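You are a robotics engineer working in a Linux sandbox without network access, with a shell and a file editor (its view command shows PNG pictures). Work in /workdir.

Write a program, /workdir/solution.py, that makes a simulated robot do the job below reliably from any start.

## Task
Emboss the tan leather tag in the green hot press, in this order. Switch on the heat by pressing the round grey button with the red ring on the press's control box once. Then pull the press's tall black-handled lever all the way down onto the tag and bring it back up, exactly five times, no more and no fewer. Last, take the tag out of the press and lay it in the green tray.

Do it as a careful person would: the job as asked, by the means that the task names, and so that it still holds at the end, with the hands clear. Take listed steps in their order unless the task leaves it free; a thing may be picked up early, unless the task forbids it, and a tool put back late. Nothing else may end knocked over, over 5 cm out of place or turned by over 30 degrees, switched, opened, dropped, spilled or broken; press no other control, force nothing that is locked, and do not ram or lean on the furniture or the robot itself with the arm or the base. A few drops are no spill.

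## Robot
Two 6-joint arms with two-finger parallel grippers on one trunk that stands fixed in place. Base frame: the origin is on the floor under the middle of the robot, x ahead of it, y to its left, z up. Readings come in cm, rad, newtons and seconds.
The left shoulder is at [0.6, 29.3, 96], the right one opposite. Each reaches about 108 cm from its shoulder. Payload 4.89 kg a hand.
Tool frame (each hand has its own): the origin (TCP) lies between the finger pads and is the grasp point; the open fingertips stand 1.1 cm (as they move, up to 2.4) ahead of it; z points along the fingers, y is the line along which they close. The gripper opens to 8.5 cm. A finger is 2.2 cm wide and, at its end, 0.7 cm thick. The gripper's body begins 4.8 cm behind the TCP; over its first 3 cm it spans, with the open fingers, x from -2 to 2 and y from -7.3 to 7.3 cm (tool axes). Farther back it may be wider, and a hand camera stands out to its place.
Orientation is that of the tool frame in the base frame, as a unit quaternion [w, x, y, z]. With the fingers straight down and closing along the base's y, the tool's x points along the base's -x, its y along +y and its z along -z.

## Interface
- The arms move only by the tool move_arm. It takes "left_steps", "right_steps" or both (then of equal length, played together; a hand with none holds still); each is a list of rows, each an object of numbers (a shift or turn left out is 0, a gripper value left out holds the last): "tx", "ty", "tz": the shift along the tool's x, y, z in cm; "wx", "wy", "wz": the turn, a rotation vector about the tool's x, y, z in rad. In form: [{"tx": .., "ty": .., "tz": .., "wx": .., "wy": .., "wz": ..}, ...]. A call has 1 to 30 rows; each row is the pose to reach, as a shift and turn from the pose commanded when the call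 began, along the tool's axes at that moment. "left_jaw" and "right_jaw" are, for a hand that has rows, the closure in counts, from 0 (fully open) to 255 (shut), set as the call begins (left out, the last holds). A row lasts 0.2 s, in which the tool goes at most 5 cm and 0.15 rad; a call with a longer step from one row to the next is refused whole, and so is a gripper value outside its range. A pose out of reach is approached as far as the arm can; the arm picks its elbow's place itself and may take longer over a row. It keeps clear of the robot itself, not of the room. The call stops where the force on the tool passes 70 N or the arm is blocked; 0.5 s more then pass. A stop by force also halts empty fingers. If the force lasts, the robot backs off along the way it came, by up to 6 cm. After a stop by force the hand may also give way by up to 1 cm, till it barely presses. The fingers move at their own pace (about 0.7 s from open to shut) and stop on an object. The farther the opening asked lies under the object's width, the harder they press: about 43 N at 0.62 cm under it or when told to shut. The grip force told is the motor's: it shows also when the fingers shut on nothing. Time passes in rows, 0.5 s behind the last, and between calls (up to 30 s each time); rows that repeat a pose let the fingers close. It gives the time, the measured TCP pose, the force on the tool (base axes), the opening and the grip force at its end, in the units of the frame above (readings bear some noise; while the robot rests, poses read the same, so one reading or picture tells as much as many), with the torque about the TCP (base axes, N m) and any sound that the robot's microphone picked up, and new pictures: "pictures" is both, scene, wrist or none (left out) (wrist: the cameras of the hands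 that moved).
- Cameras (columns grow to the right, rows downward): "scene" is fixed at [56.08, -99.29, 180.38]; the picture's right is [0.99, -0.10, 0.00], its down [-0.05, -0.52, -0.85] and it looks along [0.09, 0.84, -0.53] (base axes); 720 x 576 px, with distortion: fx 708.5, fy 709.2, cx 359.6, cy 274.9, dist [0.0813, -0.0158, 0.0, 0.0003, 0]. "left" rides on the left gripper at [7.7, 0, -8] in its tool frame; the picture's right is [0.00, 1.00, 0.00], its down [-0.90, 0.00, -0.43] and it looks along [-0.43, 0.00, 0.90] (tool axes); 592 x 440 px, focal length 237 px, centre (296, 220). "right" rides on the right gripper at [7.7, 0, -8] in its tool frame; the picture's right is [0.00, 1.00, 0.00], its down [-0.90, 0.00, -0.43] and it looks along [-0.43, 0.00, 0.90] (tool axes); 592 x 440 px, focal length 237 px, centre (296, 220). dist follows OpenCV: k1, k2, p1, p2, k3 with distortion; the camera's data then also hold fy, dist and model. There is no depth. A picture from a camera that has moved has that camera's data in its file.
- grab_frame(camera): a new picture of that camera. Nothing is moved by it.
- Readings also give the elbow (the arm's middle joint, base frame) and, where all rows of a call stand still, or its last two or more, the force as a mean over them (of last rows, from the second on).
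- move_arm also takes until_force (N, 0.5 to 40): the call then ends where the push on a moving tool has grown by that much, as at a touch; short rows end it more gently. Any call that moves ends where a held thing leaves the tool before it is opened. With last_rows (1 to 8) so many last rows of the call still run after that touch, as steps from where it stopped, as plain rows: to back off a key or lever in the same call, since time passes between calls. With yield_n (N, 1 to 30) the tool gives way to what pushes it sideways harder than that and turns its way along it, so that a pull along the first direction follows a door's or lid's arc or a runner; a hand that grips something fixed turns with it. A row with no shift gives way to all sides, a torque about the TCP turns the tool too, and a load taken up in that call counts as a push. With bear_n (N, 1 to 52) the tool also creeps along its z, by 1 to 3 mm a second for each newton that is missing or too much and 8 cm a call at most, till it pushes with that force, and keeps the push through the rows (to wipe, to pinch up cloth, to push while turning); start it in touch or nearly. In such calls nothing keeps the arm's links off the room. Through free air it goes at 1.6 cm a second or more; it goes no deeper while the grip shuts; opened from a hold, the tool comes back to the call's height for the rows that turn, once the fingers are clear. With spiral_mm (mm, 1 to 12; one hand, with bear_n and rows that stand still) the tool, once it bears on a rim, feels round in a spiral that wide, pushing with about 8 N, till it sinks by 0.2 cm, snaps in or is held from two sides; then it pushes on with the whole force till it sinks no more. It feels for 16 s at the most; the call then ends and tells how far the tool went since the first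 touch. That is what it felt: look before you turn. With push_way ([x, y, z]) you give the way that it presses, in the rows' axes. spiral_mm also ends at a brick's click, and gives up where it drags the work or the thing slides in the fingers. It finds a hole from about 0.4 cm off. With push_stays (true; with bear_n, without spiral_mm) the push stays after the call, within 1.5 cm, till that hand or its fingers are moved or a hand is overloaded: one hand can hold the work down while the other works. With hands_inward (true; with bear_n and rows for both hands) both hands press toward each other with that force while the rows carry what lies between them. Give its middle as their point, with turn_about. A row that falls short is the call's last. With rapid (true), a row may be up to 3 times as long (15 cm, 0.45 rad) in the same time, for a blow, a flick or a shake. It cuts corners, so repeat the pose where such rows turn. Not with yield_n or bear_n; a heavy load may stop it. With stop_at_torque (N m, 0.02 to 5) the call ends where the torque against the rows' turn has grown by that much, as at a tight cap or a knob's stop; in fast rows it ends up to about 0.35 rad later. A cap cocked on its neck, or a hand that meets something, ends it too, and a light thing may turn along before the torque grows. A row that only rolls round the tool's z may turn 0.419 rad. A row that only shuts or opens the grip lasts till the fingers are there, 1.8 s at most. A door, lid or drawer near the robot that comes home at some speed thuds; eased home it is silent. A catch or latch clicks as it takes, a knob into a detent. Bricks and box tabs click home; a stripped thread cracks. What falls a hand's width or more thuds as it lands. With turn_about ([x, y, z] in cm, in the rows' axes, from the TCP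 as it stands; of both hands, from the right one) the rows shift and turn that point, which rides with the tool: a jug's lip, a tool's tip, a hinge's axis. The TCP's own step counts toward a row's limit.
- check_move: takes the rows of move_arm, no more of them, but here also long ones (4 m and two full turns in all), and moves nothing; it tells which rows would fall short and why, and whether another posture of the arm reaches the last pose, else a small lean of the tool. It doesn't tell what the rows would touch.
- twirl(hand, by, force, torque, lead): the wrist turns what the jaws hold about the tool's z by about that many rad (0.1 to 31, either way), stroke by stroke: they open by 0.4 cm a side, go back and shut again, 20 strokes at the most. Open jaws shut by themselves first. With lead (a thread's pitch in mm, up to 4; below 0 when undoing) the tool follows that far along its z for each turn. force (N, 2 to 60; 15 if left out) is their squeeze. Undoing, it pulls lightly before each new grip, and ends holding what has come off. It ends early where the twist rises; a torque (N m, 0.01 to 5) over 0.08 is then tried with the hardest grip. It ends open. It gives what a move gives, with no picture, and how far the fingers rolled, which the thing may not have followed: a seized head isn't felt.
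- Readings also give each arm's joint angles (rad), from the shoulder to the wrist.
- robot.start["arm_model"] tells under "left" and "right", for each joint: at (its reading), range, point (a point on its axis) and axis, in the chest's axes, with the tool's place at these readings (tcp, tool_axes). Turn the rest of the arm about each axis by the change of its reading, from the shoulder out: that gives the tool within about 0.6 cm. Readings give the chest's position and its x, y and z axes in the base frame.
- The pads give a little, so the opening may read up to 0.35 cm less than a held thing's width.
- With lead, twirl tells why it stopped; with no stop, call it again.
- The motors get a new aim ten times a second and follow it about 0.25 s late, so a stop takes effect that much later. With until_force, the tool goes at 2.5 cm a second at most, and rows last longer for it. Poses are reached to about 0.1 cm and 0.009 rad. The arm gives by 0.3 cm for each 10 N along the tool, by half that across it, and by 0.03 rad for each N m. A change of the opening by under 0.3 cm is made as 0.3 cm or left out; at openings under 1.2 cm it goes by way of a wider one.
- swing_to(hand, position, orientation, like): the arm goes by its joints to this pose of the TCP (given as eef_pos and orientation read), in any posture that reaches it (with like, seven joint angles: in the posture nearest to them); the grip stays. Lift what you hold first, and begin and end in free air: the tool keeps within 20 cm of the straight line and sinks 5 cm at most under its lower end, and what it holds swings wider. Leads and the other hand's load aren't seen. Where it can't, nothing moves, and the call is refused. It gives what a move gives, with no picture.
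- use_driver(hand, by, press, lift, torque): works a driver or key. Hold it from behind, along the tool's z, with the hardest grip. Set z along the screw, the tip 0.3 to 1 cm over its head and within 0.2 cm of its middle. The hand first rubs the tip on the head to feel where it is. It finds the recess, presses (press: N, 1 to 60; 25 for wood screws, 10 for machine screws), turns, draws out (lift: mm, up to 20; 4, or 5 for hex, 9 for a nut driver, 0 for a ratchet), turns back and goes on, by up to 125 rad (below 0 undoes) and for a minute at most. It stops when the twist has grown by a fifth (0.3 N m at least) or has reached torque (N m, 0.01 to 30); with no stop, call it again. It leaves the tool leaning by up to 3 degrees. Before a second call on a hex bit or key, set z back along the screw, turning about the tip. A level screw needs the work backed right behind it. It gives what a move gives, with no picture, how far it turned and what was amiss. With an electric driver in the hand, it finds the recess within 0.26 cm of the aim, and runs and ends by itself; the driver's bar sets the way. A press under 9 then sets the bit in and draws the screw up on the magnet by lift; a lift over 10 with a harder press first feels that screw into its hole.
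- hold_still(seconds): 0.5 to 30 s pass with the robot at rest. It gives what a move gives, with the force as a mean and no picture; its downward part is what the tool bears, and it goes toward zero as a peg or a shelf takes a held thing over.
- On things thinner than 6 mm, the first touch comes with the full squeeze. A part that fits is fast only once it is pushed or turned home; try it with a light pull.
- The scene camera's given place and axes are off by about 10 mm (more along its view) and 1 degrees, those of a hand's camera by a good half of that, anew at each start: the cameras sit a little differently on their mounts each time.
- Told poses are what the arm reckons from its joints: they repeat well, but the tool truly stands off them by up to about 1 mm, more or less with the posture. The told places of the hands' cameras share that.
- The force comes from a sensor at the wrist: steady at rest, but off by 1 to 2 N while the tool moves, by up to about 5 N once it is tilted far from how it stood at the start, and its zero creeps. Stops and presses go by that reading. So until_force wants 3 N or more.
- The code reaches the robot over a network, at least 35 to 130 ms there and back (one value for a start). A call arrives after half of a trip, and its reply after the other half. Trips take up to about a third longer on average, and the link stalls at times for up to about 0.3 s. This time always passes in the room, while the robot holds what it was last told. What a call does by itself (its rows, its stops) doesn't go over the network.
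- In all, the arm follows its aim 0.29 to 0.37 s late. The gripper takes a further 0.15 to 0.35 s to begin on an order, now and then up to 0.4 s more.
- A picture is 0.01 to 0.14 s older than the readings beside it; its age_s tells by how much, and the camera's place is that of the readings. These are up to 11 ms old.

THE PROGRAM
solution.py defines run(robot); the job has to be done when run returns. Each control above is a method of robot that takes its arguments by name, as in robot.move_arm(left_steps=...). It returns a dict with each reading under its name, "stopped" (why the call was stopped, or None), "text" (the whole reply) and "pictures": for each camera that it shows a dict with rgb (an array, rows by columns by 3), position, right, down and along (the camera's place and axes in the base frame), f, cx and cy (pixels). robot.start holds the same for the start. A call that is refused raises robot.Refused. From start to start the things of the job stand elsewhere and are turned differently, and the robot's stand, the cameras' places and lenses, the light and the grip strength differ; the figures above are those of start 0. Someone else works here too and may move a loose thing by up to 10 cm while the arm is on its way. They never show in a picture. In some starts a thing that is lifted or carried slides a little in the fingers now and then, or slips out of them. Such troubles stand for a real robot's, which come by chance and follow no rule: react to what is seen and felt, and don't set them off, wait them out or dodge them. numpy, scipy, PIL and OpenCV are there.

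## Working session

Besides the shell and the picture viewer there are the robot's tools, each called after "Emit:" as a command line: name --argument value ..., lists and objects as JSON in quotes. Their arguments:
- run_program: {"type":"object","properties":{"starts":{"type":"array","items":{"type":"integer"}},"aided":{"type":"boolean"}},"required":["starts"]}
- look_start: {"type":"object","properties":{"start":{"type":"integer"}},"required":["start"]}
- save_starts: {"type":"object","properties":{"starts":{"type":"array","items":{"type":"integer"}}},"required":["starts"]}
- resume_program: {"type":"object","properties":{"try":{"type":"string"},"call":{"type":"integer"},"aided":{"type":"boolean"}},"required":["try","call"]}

Start 0 reads:
time_s: 0.0
left_eef_pos: [35.92, 14.65, 141.1]
left_orientation: [0.0, 0.0, 1.0, 0.0]
left_contact_force: [0.0, 0.0, 0.0]
left_ft_torque: [0.0, 0.0, 0.0]
left_gripper_width: 8.51
left_finger_force: 0.0
left_joint angles: [0.403, -0.009, 0.0, 0.827, 0.819, 1.571, 0.403]
left_elbow: [5.41, 41.53, 138.5]
right_eef_pos: [36.67, -12.75, 141.06]
right_orientation: [0.0, 0.0, 1.0, 0.0]
right_contact_force: [0.0, 0.0, 0.0]
right_ft_torque: [0.0, 0.0, 0.0]
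right_gripper_width: 8.51
right_finger_force: 0.1
right_joint angles: [0.44, 0.038, 0.0, 0.778, 0.817, 1.571, 0.442]
right_elbow: [7.21, -40.7, 138.49]
chest position: [0.0, 0.01, 95.99]
chest axes: [[1.0, 0.0, 0.0], [0.0, 1.0, 0.0], [0.0, 0.0, 1.0]]
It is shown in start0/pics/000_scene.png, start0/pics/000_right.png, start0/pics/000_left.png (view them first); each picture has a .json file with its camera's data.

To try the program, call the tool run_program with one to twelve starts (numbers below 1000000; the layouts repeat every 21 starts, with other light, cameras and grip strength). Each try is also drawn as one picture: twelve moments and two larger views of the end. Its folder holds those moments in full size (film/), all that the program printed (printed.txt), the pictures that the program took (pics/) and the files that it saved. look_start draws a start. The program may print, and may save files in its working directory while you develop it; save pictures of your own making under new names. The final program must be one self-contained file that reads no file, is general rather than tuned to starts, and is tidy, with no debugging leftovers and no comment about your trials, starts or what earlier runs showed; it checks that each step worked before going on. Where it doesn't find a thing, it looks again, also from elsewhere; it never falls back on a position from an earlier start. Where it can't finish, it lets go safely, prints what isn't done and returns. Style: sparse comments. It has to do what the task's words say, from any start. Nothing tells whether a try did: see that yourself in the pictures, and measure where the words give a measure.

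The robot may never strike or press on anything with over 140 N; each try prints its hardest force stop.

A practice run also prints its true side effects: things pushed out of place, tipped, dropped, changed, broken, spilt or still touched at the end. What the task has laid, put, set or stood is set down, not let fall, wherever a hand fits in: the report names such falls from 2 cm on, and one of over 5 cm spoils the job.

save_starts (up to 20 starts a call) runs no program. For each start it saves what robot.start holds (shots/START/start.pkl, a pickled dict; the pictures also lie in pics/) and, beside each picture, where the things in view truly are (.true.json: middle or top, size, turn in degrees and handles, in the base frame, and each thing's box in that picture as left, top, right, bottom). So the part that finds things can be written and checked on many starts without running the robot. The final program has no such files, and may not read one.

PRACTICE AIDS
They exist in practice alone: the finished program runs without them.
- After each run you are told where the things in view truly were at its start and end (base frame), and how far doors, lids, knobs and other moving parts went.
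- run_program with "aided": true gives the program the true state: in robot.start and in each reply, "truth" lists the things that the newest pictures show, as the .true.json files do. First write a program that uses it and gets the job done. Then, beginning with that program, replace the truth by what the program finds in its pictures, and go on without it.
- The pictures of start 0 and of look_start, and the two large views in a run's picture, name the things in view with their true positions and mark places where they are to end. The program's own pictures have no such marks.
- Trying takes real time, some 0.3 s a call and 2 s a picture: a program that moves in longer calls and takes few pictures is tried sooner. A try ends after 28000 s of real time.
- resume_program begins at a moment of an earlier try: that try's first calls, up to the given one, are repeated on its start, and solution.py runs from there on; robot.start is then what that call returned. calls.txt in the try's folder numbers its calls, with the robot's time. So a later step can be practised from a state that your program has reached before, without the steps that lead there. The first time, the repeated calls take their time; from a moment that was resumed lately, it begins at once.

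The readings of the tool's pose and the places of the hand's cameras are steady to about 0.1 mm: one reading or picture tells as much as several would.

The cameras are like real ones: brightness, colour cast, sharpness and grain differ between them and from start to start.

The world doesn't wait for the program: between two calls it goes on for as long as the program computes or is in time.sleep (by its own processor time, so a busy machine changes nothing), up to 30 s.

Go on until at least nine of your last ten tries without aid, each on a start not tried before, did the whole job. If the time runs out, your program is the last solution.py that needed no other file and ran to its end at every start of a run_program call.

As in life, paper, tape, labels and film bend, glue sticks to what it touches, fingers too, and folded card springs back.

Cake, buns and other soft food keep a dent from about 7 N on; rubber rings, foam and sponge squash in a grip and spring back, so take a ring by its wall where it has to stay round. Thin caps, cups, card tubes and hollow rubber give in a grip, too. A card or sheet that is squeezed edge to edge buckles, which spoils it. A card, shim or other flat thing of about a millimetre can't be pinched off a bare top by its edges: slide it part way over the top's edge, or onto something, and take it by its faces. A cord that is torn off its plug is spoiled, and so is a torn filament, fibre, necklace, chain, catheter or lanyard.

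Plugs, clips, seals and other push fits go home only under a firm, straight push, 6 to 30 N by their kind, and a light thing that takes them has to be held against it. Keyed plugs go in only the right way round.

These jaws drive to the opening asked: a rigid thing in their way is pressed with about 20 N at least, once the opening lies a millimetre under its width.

```bash
cd /workdir; ls -laR . | head -50; cat start0/pics/*.json; nproc; free -g; python3 -c "import cv2, scipy, numpy; print(cv2.__version__, scipy.__version__, numpy.__version__)"
```

```text
.:
total 16
drwxr-xr-x  4 agent agent 4096 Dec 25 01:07 .
drwxr-xr-x 22 root  root  4096 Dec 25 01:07 ..
drwxr-xr-x  2 agent agent 4096 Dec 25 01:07 pics
drwxr-xr-x  3 agent agent 4096 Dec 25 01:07 start0

./pics:
total 8
drwxr-xr-x 2 agent agent 4096 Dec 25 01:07 .
drwxr-xr-x 4 agent agent 4096 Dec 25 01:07 ..

./start0:
total 12
drwxr-xr-x 3 agent agent 4096 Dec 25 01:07 .
drwxr-xr-x 4 agent agent 4096 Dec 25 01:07 ..
drwxr-xr-x 2 agent agent 4096 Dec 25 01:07 pics

./start0/pics:
total 1112
drwxr-xr-x 2 agent agent   4096 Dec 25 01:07 .
drwxr-xr-x 3 agent agent   4096 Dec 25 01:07 ..
-rw-r--r-- 1 agent agent    191 Jan  1  1970 000_left.json
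-rw-r--r-- 1 agent agent 356341 Jan  1  1970 000_left.png
-rw-r--r-- 1 agent agent    191 Jan  1  1970 000_right.json
-rw-r--r-- 1 agent agent 284187 Jan  1  1970 000_right.png
-rw-r--r-- 1 agent agent    272 Jan  1  1970 000_scene.json
-rw-r--r-- 1 agent agent 472221 Jan  1  1970 000_scene.png
{"position": [28.25, 14.7, 149.13], "right": [-0.0008, 1.0, 0.001], "down": [0.9033, 0.0003, 0.4289], "along": [0.4289, 0.0013, -0.9033], "f": 236.6, "cx": 296.0, "cy": 220.0, "age_s": 0.038}{"position": [28.97, -12.8, 149.05], "right": [-0.0, 1.0, 0.0007], "down": [0.9035, -0.0003, 0.4285], "along": [0.4285, 0.0007, -0.9035], "f": 236.6, "cx": 296.0, "cy": 220.0, "age_s": 0.034}{"position": [56.08, -99.29, 180.38], "right": [0.9946, -0.1035, 0.0], "down": [-0.0546, -0.5249, -0.8494], "along": [0.0879, 0.8448, -0.5278], "f": 708.5, "cx": 359.6, "cy": 274.9, "fy": 709.2, "dist": [0.0813, -0.0158, 0.0, 0.0003, 0], "model": "radial", "age_s": 0.075}2
               total        used        free      shared  buff/cache   available
Mem:               3           0           3           0           0           3
Swap:              0           0           0
4.12.0 1.16.1 2.3.5
```

View /workdir/start0/pics/000_scene.png

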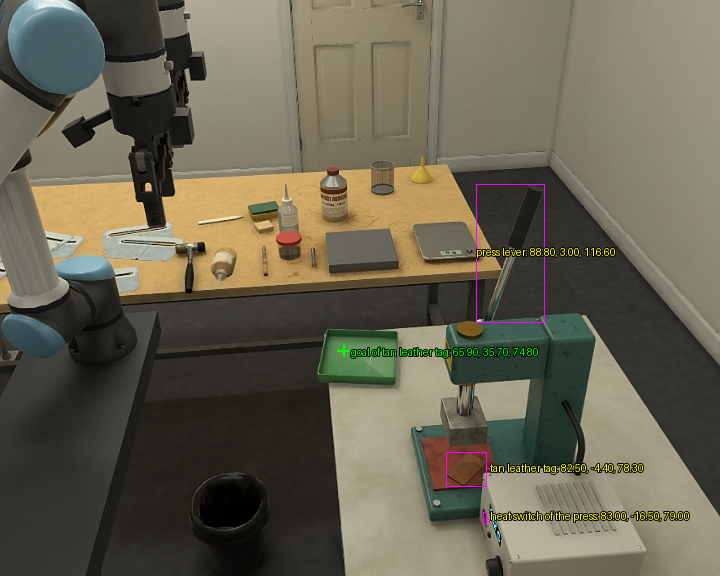

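View /workdir/start0/pics/000_right.png

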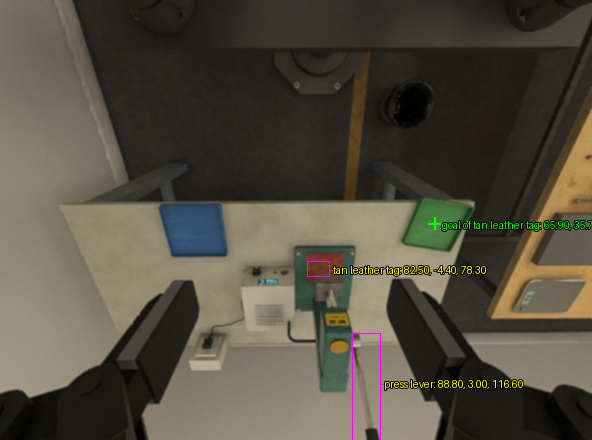

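View /workdir/start0/pics/000_left.png

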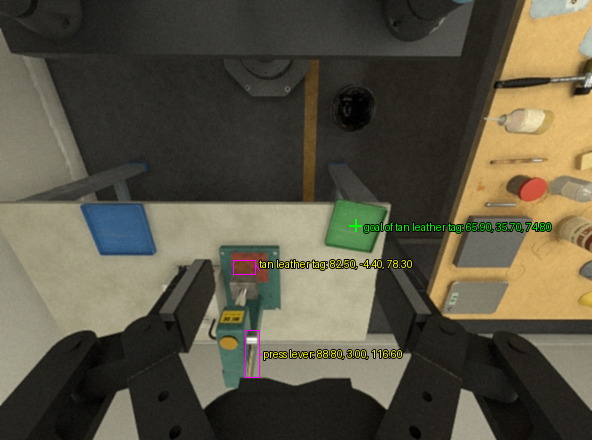

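Emit:
save_starts --starts '[0,1,2,3,4,5,6,7,8,9,10,11,12,13,14,15,16,17,18,19]'

```text
shots/0: start.pkl, pics/000_scene.true.json, pics/000_right.true.json, pics/000_left.true.json
shots/1: start.pkl, pics/000_scene.true.json, pics/000_right.true.json, pics/000_left.true.json
shots/2: start.pkl, pics/000_scene.true.json, pics/000_right.true.json, pics/000_left.true.json
shots/3: start.pkl, pics/000_scene.true.json, pics/000_right.true.json, pics/000_left.true.json
shots/4: start.pkl, pics/000_scene.true.json, pics/000_right.true.json, pics/000_left.true.json
shots/5: start.pkl, pics/000_scene.true.json, pics/000_right.true.json, pics/000_left.true.json
shots/6: start.pkl, pics/000_scene.true.json, pics/000_right.true.json, pics/000_left.true.json
shots/7: start.pkl, pics/000_scene.true.json, pics/000_right.true.json, pics/000_left.true.json
shots/8: start.pkl, pics/000_scene.true.json, pics/000_right.true.json, pics/000_left.true.json
shots/9: start.pkl, pics/000_scene.true.json, pics/000_right.true.json, pics/000_left.true.json
shots/10: start.pkl, pics/000_scene.true.json, pics/000_right.true.json, pics/000_left.true.json
shots/11: start.pkl, pics/000_scene.true.json, pics/000_right.true.json, pics/000_left.true.json
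shots/12: start.pkl, pics/000_scene.true.json, pics/000_right.true.json, pics/000_left.true.json
shots/13: start.pkl, pics/000_scene.true.json, pics/000_right.true.json, pics/000_left.true.json
shots/14: start.pkl, pics/000_scene.true.json, pics/000_right.true.json, pics/000_left.true.json
shots/15: start.pkl, pics/000_scene.true.json, pics/000_right.true.json, pics/000_left.true.json
shots/16: start.pkl, pics/000_scene.true.json, pics/000_right.true.json, pics/000_left.true.json
shots/17: start.pkl, pics/000_scene.true.json, pics/000_right.true.json, pics/000_left.true.json
shots/18: start.pkl, pics/000_scene.true.json, pics/000_right.true.json, pics/000_left.true.json
shots/19: start.pkl, pics/000_scene.true.json, pics/000_right.true.json, pics/000_left.true.json
```

```bash
cd /workdir; ls -R shots/0; cat shots/0/pics/*.true.json; python3 -c "
import pickle
d=pickle.load(open('shots/0/start.pkl','rb'))
for k,v in d.items():
    if k=='pictures':
        for c,p in v.items(): print(c,{a:(b if a!='rgb' else b.shape) for a,b in p.items()})
    else: print(k,v)
"
```

```text
shots/0:
pics
start.pkl

shots/0/pics:
000_left.json
000_left.png
000_left.true.json
000_right.json
000_right.png
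000_right.true.json
000_scene.json
000_scene.png
000_scene.true.json
{"time_s": 0.0, "things": [{"name": "heat switch of the press", "centre": [83.0, -16.5, 79.0], "handles": [[82.9, -16.5, 79.0]], "moves": "slides", "axis": [1.0, 0.0, 0.0], "now": -0.0, "shut_open": [0.0, 0.2]}, {"name": "press lever", "centre": [88.8, 3.0, 116.6], "handles": [[91.3, 3.0, 127.4]], "moves": "turns", "axis": [0.0, -1.0, 0.0], "pivot": [86.0, 3.0, 104.5], "now": -0.0, "shut_open": [0.0, 90.0], "box": [245, 330, 259, 377]}, {"name": "tan leather tag", "centre": [82.5, -4.4, 78.3], "size": [7.6, 4.4, 0.3], "yaw": -138.0, "tilt": 0, "foot_top_z": [78.1, 78.4], "box": [233, 260, 255, 274]}, {"name": "tray for finished tags", "top": [65.9, 35.7, 74.8], "size": [16.4, 16.4], "yaw": -10.0}]}{"time_s": 0.0, "things": [{"name": "heat switch of the press", "centre": [83.0, -16.5, 79.0], "handles": [[82.9, -16.5, 79.0]], "moves": "slides", "axis": [1.0, 0.0, 0.0], "now": -0.0, "shut_open": [0.0, 0.2]}, {"name": "press lever", "centre": [88.8, 3.0, 116.6], "handles": [[91.3, 3.0, 127.4]], "moves": "turns", "axis": [0.0, -1.0, 0.0], "pivot": [86.0, 3.0, 104.5], "now": -0.0, "shut_open": [0.0, 90.0], "box": [352, 333, 380, 440]}, {"name": "tan leather tag", "centre": [82.5, -4.4, 78.3], "size": [7.6, 4.4, 0.3], "yaw": -138.0, "tilt": 0, "foot_top_z": [78.1, 78.4], "box": [307, 261, 329, 276]}, {"name": "tray for finished tags", "top": [65.9, 35.7, 74.8], "size": [16.4, 16.4], "yaw": -10.0}]}{"time_s": 0.0, "things": [{"name": "heat switch of the press", "centre": [83.0, -16.5, 79.0], "handles": [[82.9, -16.5, 79.0]], "moves": "slides", "axis": [1.0, 0.0, 0.0], "now": -0.0, "shut_open": [0.0, 0.2], "box": [483, 512, 486, 524]}, {"name": "press lever", "centre": [88.8, 3.0, 116.6], "handles": [[91.3, 3.0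, 127.4]], "moves": "turns", "axis": [0.0, -1.0, 0.0], "pivot": [86.0, 3.0, 104.5], "now": -0.0, "shut_open": [0.0, 90.0], "box": [476, 184, 544, 322]}, {"name": "tan leather tag", "centre": [82.5, -4.4, 78.3], "size": [7.6, 4.4, 0.3], "yaw": -138.0, "tilt": 0, "foot_top_z": [78.1, 78.4], "box": [446, 452, 486, 486]}, {"name": "tray for finished tags", "top": [65.9, 35.7, 74.8], "size": [16.4, 16.4], "yaw": -10.0}]}stopped None
text time_s: 0.0
left_eef_pos: [35.92, 14.65, 141.1]
left_orientation: [0.0, 0.0, 1.0, 0.0]
left_contact_force: [0.0, 0.0, 0.0]
left_ft_torque: [0.0, 0.0, 0.0]
left_gripper_width: 8.51
left_finger_force: 0.0
left_joint angles: [0.403, -0.009, 0.0, 0.827, 0.819, 1.571, 0.403]
left_elbow: [5.41, 41.53, 138.5]
right_eef_pos: [36.67, -12.75, 141.06]
right_orientation: [0.0, 0.0, 1.0, 0.0]
right_contact_force: [0.0, 0.0, 0.0]
right_ft_torque: [0.0, 0.0, 0.0]
right_gripper_width: 8.51
right_finger_force: 0.1
right_joint angles: [0.44, 0.038, 0.0, 0.778, 0.817, 1.571, 0.442]
right_elbow: [7.21, -40.7, 138.49]
chest position: [0.0, 0.01, 95.99]
chest axes: [[1.0, 0.0, 0.0], [0.0, 1.0, 0.0], [0.0, 0.0, 1.0]]
time_s 0.0
left_eef_pos [35.92, 14.65, 141.1]
left_orientation [0.0, 0.0, 1.0, 0.0]
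left_contact_force [0.0, 0.0, 0.0]
left_ft_torque [0.0, 0.0, 0.0]
left_gripper_width 8.51
left_finger_force 0.0
left_joint angles [0.403, -0.009, 0.0, 0.827, 0.819, 1.571, 0.403]
left_elbow [5.41, 41.53, 138.5]
right_eef_pos [36.67, -12.75, 141.06]
right_orientation [0.0, 0.0, 1.0, 0.0]
right_contact_force [0.0, 0.0, 0.0]
right_ft_torque [0.0, 0.0, 0.0]
right_gripper_width 8.51
right_finger_force 0.1
right_joint angles [0.44, 0.038, 0.0, 0.778, 0.817, 1.571, 0.442]
right_elbow [7.21, -40.7, 138.49]
chest position [0.0, 0.01, 95.99]
chest axes [[1.0, 0.0, 0.0], [0.0, 1.0, 0.0], [0.0, 0.0, 1.0]]
scene {'position': array([ 56.08, -99.29, 180.38]), 'right': array([ 0.9946, -0.1035,  0.    ]), 'down': array([-0.0546, -0.5249, -0.8494]), 'along': array([ 0.0879,  0.8448, -0.5278]), 'f': 708.5, 'cx': 359.6, 'cy': 274.9, 'fy': 709.2, 'dist': array([ 0.0813, -0.0158,  0.    ,  0.0003,  0.    ]), 'model': 'radial', 'age_s': 0.075, 'rgb': (576, 720, 3)}
right {'position': array([ 28.97, -12.8 , 149.05]), 'right': array([-0.e+00,  1.e+00,  7.e-04]), 'down': array([ 9.035e-01, -3.000e-04,  4.285e-01]), 'along': array([ 4.285e-01,  7.000e-04, -9.035e-01]), 'f': 236.6, 'cx': 296.0, 'cy': 220.0, 'age_s': 0.034, 'rgb': (440, 592, 3)}
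left {'position': array([ 28.25,  14.7 , 149.13]), 'right': array([-8.e-04,  1.e+00,  1.e-03]), 'down': array([9.033e-01, 3.000e-04, 4.289e-01]), 'along': array([ 0.4289,  0.0013, -0.9033]), 'f': 236.6, 'cx': 296.0, 'cy': 220.0, 'age_s': 0.038, 'rgb': (440, 592, 3)}
arm_model {'left': {'at': [0.403, -0.0089, 0.0, 0.82711, 0.81804, 1.57045, 0.40335], 'range': [[-2.96706, 2.96706], [-1.65806, 1.95477], [0.0, 0.0], [0.03491, 2.86234], [-1.15192, 4.76475], [-2.96706, 2.96706], [-3.05433, 3.05433]], 'point': [[6.0, 42.0, 0.0], [0.59, 29.31, 0.0], [0.59, 29.31, 0.0], [5.38, 41.5, 42.5], [31.7, 30.28, 69.29], [26.72, 18.6, 69.29], [35.92, 14.68, 59.29]], 'axis': [[0.0, 0.0, -1.0], [0.3922, 0.9199, 0.0], [0.0, 0.0, 0.0], [0.3922, 0.9199, 0.0], [-0.3922, -0.9199, 0.0], [0.9199, -0.3922, -0.0002], [0.0003, 0.0002, 1.0]], 'slides': [False, False, False, False, False, False, False], 'tcp': [35.91, 14.67, 45.08], 'tool_axes': [[-1.0, -0.0003, 0.0003], [-0.0003, 1.0, -0.0002], [-0.0003, -0.0002, -1.0]]}, 'right': {'at': [0.44035, 0.0384, 0.0, 0.77929, 0.81699, 1.57115, 0.44122], 'range': [[-2.96706, 2.96706], [-1.65806, 1.95477], [0.0, 0.0], [0.03491, 2.86234], [-1.15192, 4.76475], [-2.96706, 2.96706], [-3.05433, 3.05433]], 'point': [[6.0, -42.0, 0.0], [0.12, -29.52, 0.0], [0.12, -29.52, 0.0], [7.18, -40.67, 42.47], [33.05, -28.48, 69.28], [27.63, -16.99, 69.28], [36.67, -12.73, 59.27]], 'axis': [[0.0, 0.0, 1.0], [-0.4263, 0.9046, 0.0], [0.0, 0.0, 0.0], [-0.4263, 0.9046, 0.0], [0.4263, -0.9046, 0.0], [-0.9046, -0.4263, 0.0007], [-0.0006, -0.0006, -1.0]], 'slides': [False, False, False, False, False, False, False], 'tcp': [36.67, -12.74, 45.07], 'tool_axes': [[-1.0, 0.0007, 0.0006], [0.0007, 1.0, -0.0006], [-0.0006, -0.0006, -1.0]]}}
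```

Emit:
save_starts --starts '[20,21,22,23,24,25,26,27,28,29,30,31,32,33,34,35,36,37,38,39]'

```text
shots/20: start.pkl, pics/000_scene.true.json, pics/000_right.true.json, pics/000_left.true.json
shots/21: start.pkl, pics/000_scene.true.json, pics/000_right.true.json, pics/000_left.true.json
shots/22: start.pkl, pics/000_scene.true.json, pics/000_right.true.json, pics/000_left.true.json
shots/23: start.pkl, pics/000_scene.true.json, pics/000_right.true.json, pics/000_left.true.json
shots/24: start.pkl, pics/000_scene.true.json, pics/000_right.true.json, pics/000_left.true.json
shots/25: start.pkl, pics/000_scene.true.json, pics/000_right.true.json, pics/000_left.true.json
shots/26: start.pkl, pics/000_scene.true.json, pics/000_right.true.json, pics/000_left.true.json
shots/27: start.pkl, pics/000_scene.true.json, pics/000_right.true.json, pics/000_left.true.json
shots/28: start.pkl, pics/000_scene.true.json, pics/000_right.true.json, pics/000_left.true.json
shots/29: start.pkl, pics/000_scene.true.json, pics/000_right.true.json, pics/000_left.true.json
shots/30: start.pkl, pics/000_scene.true.json, pics/000_right.true.json, pics/000_left.true.json
shots/31: start.pkl, pics/000_scene.true.json, pics/000_right.true.json, pics/000_left.true.json
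shots/32: start.pkl, pics/000_scene.true.json, pics/000_right.true.json, pics/000_left.true.json
shots/33: start.pkl, pics/000_scene.true.json, pics/000_right.true.json, pics/000_left.true.json
shots/34: start.pkl, pics/000_scene.true.json, pics/000_right.true.json, pics/000_left.true.json
shots/35: start.pkl, pics/000_scene.true.json, pics/000_right.true.json, pics/000_left.true.json
shots/36: start.pkl, pics/000_scene.true.json, pics/000_right.true.json, pics/000_left.true.json
shots/37: start.pkl, pics/000_scene.true.json, pics/000_right.true.json, pics/000_left.true.json
shots/38: start.pkl, pics/000_scene.true.json, pics/000_right.true.json, pics/000_left.true.json
shots/39: start.pkl, pics/000_scene.true.json, pics/000_right.true.json, pics/000_left.true.json
```

```bash
cd /workdir; mkdir -p dev; cat > dev/tab.py <<'E'
import json,pickle,numpy as np
for s in range(40):
    T={}
    for c in ['scene','left','right']:
        for t in json.load(open(f'shots/{s}/pics/000_{c}.true.json'))['things']: T[t['name']]=t
    d=pickle.load(open(f'shots/{s}/start.pkl','rb'))
    sw=T.get('heat switch of the press');lv=T.get('press lever');tg=T.get('tan leather tag');tr=T.get('tray for finished tags')
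    print(s,'sw',sw['centre'],sw['axis'],'piv',lv['pivot'],lv['axis'],'h',lv['handles'],lv['shut_open'],'| tag',tg['centre'],tg['size'],tg['yaw'],tg['tilt'],'| tray',tr and (tr['top'],tr['size'],tr['yaw']), [k for k in T if k not in('heat switch of the press','press lever','tan leather tag','tray for finished tags')])
for s in range(40):
    d=pickle.load(open(f'shots/{s}/start.pkl','rb'))
    print(s,d['left_eef_pos'],d['right_eef_pos'],d['chest position'],d['pictures']['scene']['position'],d['pictures']['scene']['along'],d['pictures']['scene']['f'],d['pictures']['left']['f'],d['pictures']['left']['rgb'].shape, d['pictures']['left'].get('dist'))
E
python3 dev/tab.py
python3 - <<'E'
from PIL import Image
import pickle
for cam,sz in (('scene',(480,384)),('right',(480,357)),('left',(480,357))):
  for k in range(2):
    W=Image.new('RGB',(sz[0]*4,sz[1]*3))
    for i in range(12):
        s=k*12+i
        d=pickle.load(open(f'/workdir/shots/{s}/start.pkl','rb'))
        W.paste(Image.fromarray(d['pictures'][cam]['rgb']).resize(sz),((i%4)*sz[0],(i//4)*sz[1]))
    W.save(f'/workdir/dev/m_{cam}{k}.png')
E
```

```text
0 sw [83.0, -16.5, 79.0] [1.0, 0.0, 0.0] piv [86.0, 3.0, 104.5] [0.0, -1.0, 0.0] h [[91.3, 3.0, 127.4]] [0.0, 90.0] | tag [82.5, -4.4, 78.3] [7.6, 4.4, 0.3] -138.0 0 | tray ([65.9, 35.7, 74.8], [16.4, 16.4], -10.0) []
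1 sw [83.0, -21.5, 79.0] [1.0, 0.0, 0.0] piv [86.0, -2.0, 104.5] [0.0, -1.0, 0.0] h [[91.3, -2.0, 127.4]] [0.0, 90.0] | tag [83.3, -5.5, 78.3] [7.6, 4.4, 0.3] -158.0 0 | tray ([74.7, 25.0, 74.8], [16.4, 16.4], -108.0) []
2 sw [83.0, -21.5, 79.0] [1.0, 0.0, 0.0] piv [86.0, -2.0, 104.5] [0.0, -1.0, 0.0] h [[91.3, -2.0, 127.4]] [0.0, 90.0] | tag [83.0, -9.5, 78.3] [7.6, 4.4, 0.3] -138.0 0 | tray ([82.0, 31.1, 74.8], [16.4, 16.4], 126.0) []
3 sw [83.0, -26.5, 79.0] [1.0, 0.0, 0.0] piv [86.0, -7.0, 104.5] [0.0, -1.0, 0.0] h [[91.3, -7.0, 127.4]] [0.0, 90.0] | tag [82.4, -14.4, 78.3] [7.6, 4.4, 0.3] 91.0 0 | tray ([90.8, 19.7, 74.8], [16.4, 16.4], 108.0) []Traceback (most recent call last):
  File "/workdir/dev/tab.py", line 8, in <module>
    print(s,'sw',sw['centre'],sw['axis'],'piv',lv['pivot'],lv['axis'],'h',lv['handles'],lv['shut_open'],'| tag',tg['centre'],tg['size'],tg['yaw'],tg['tilt'],'| tray',tr and (tr['top'],tr['size'],tr['yaw']), [k for k in T if k not in('heat switch of the press','press lever','tan leather tag','tray for finished tags')])
                 ~~^^^^^^^^^^
TypeError: 'NoneType' object is not subscriptable
```

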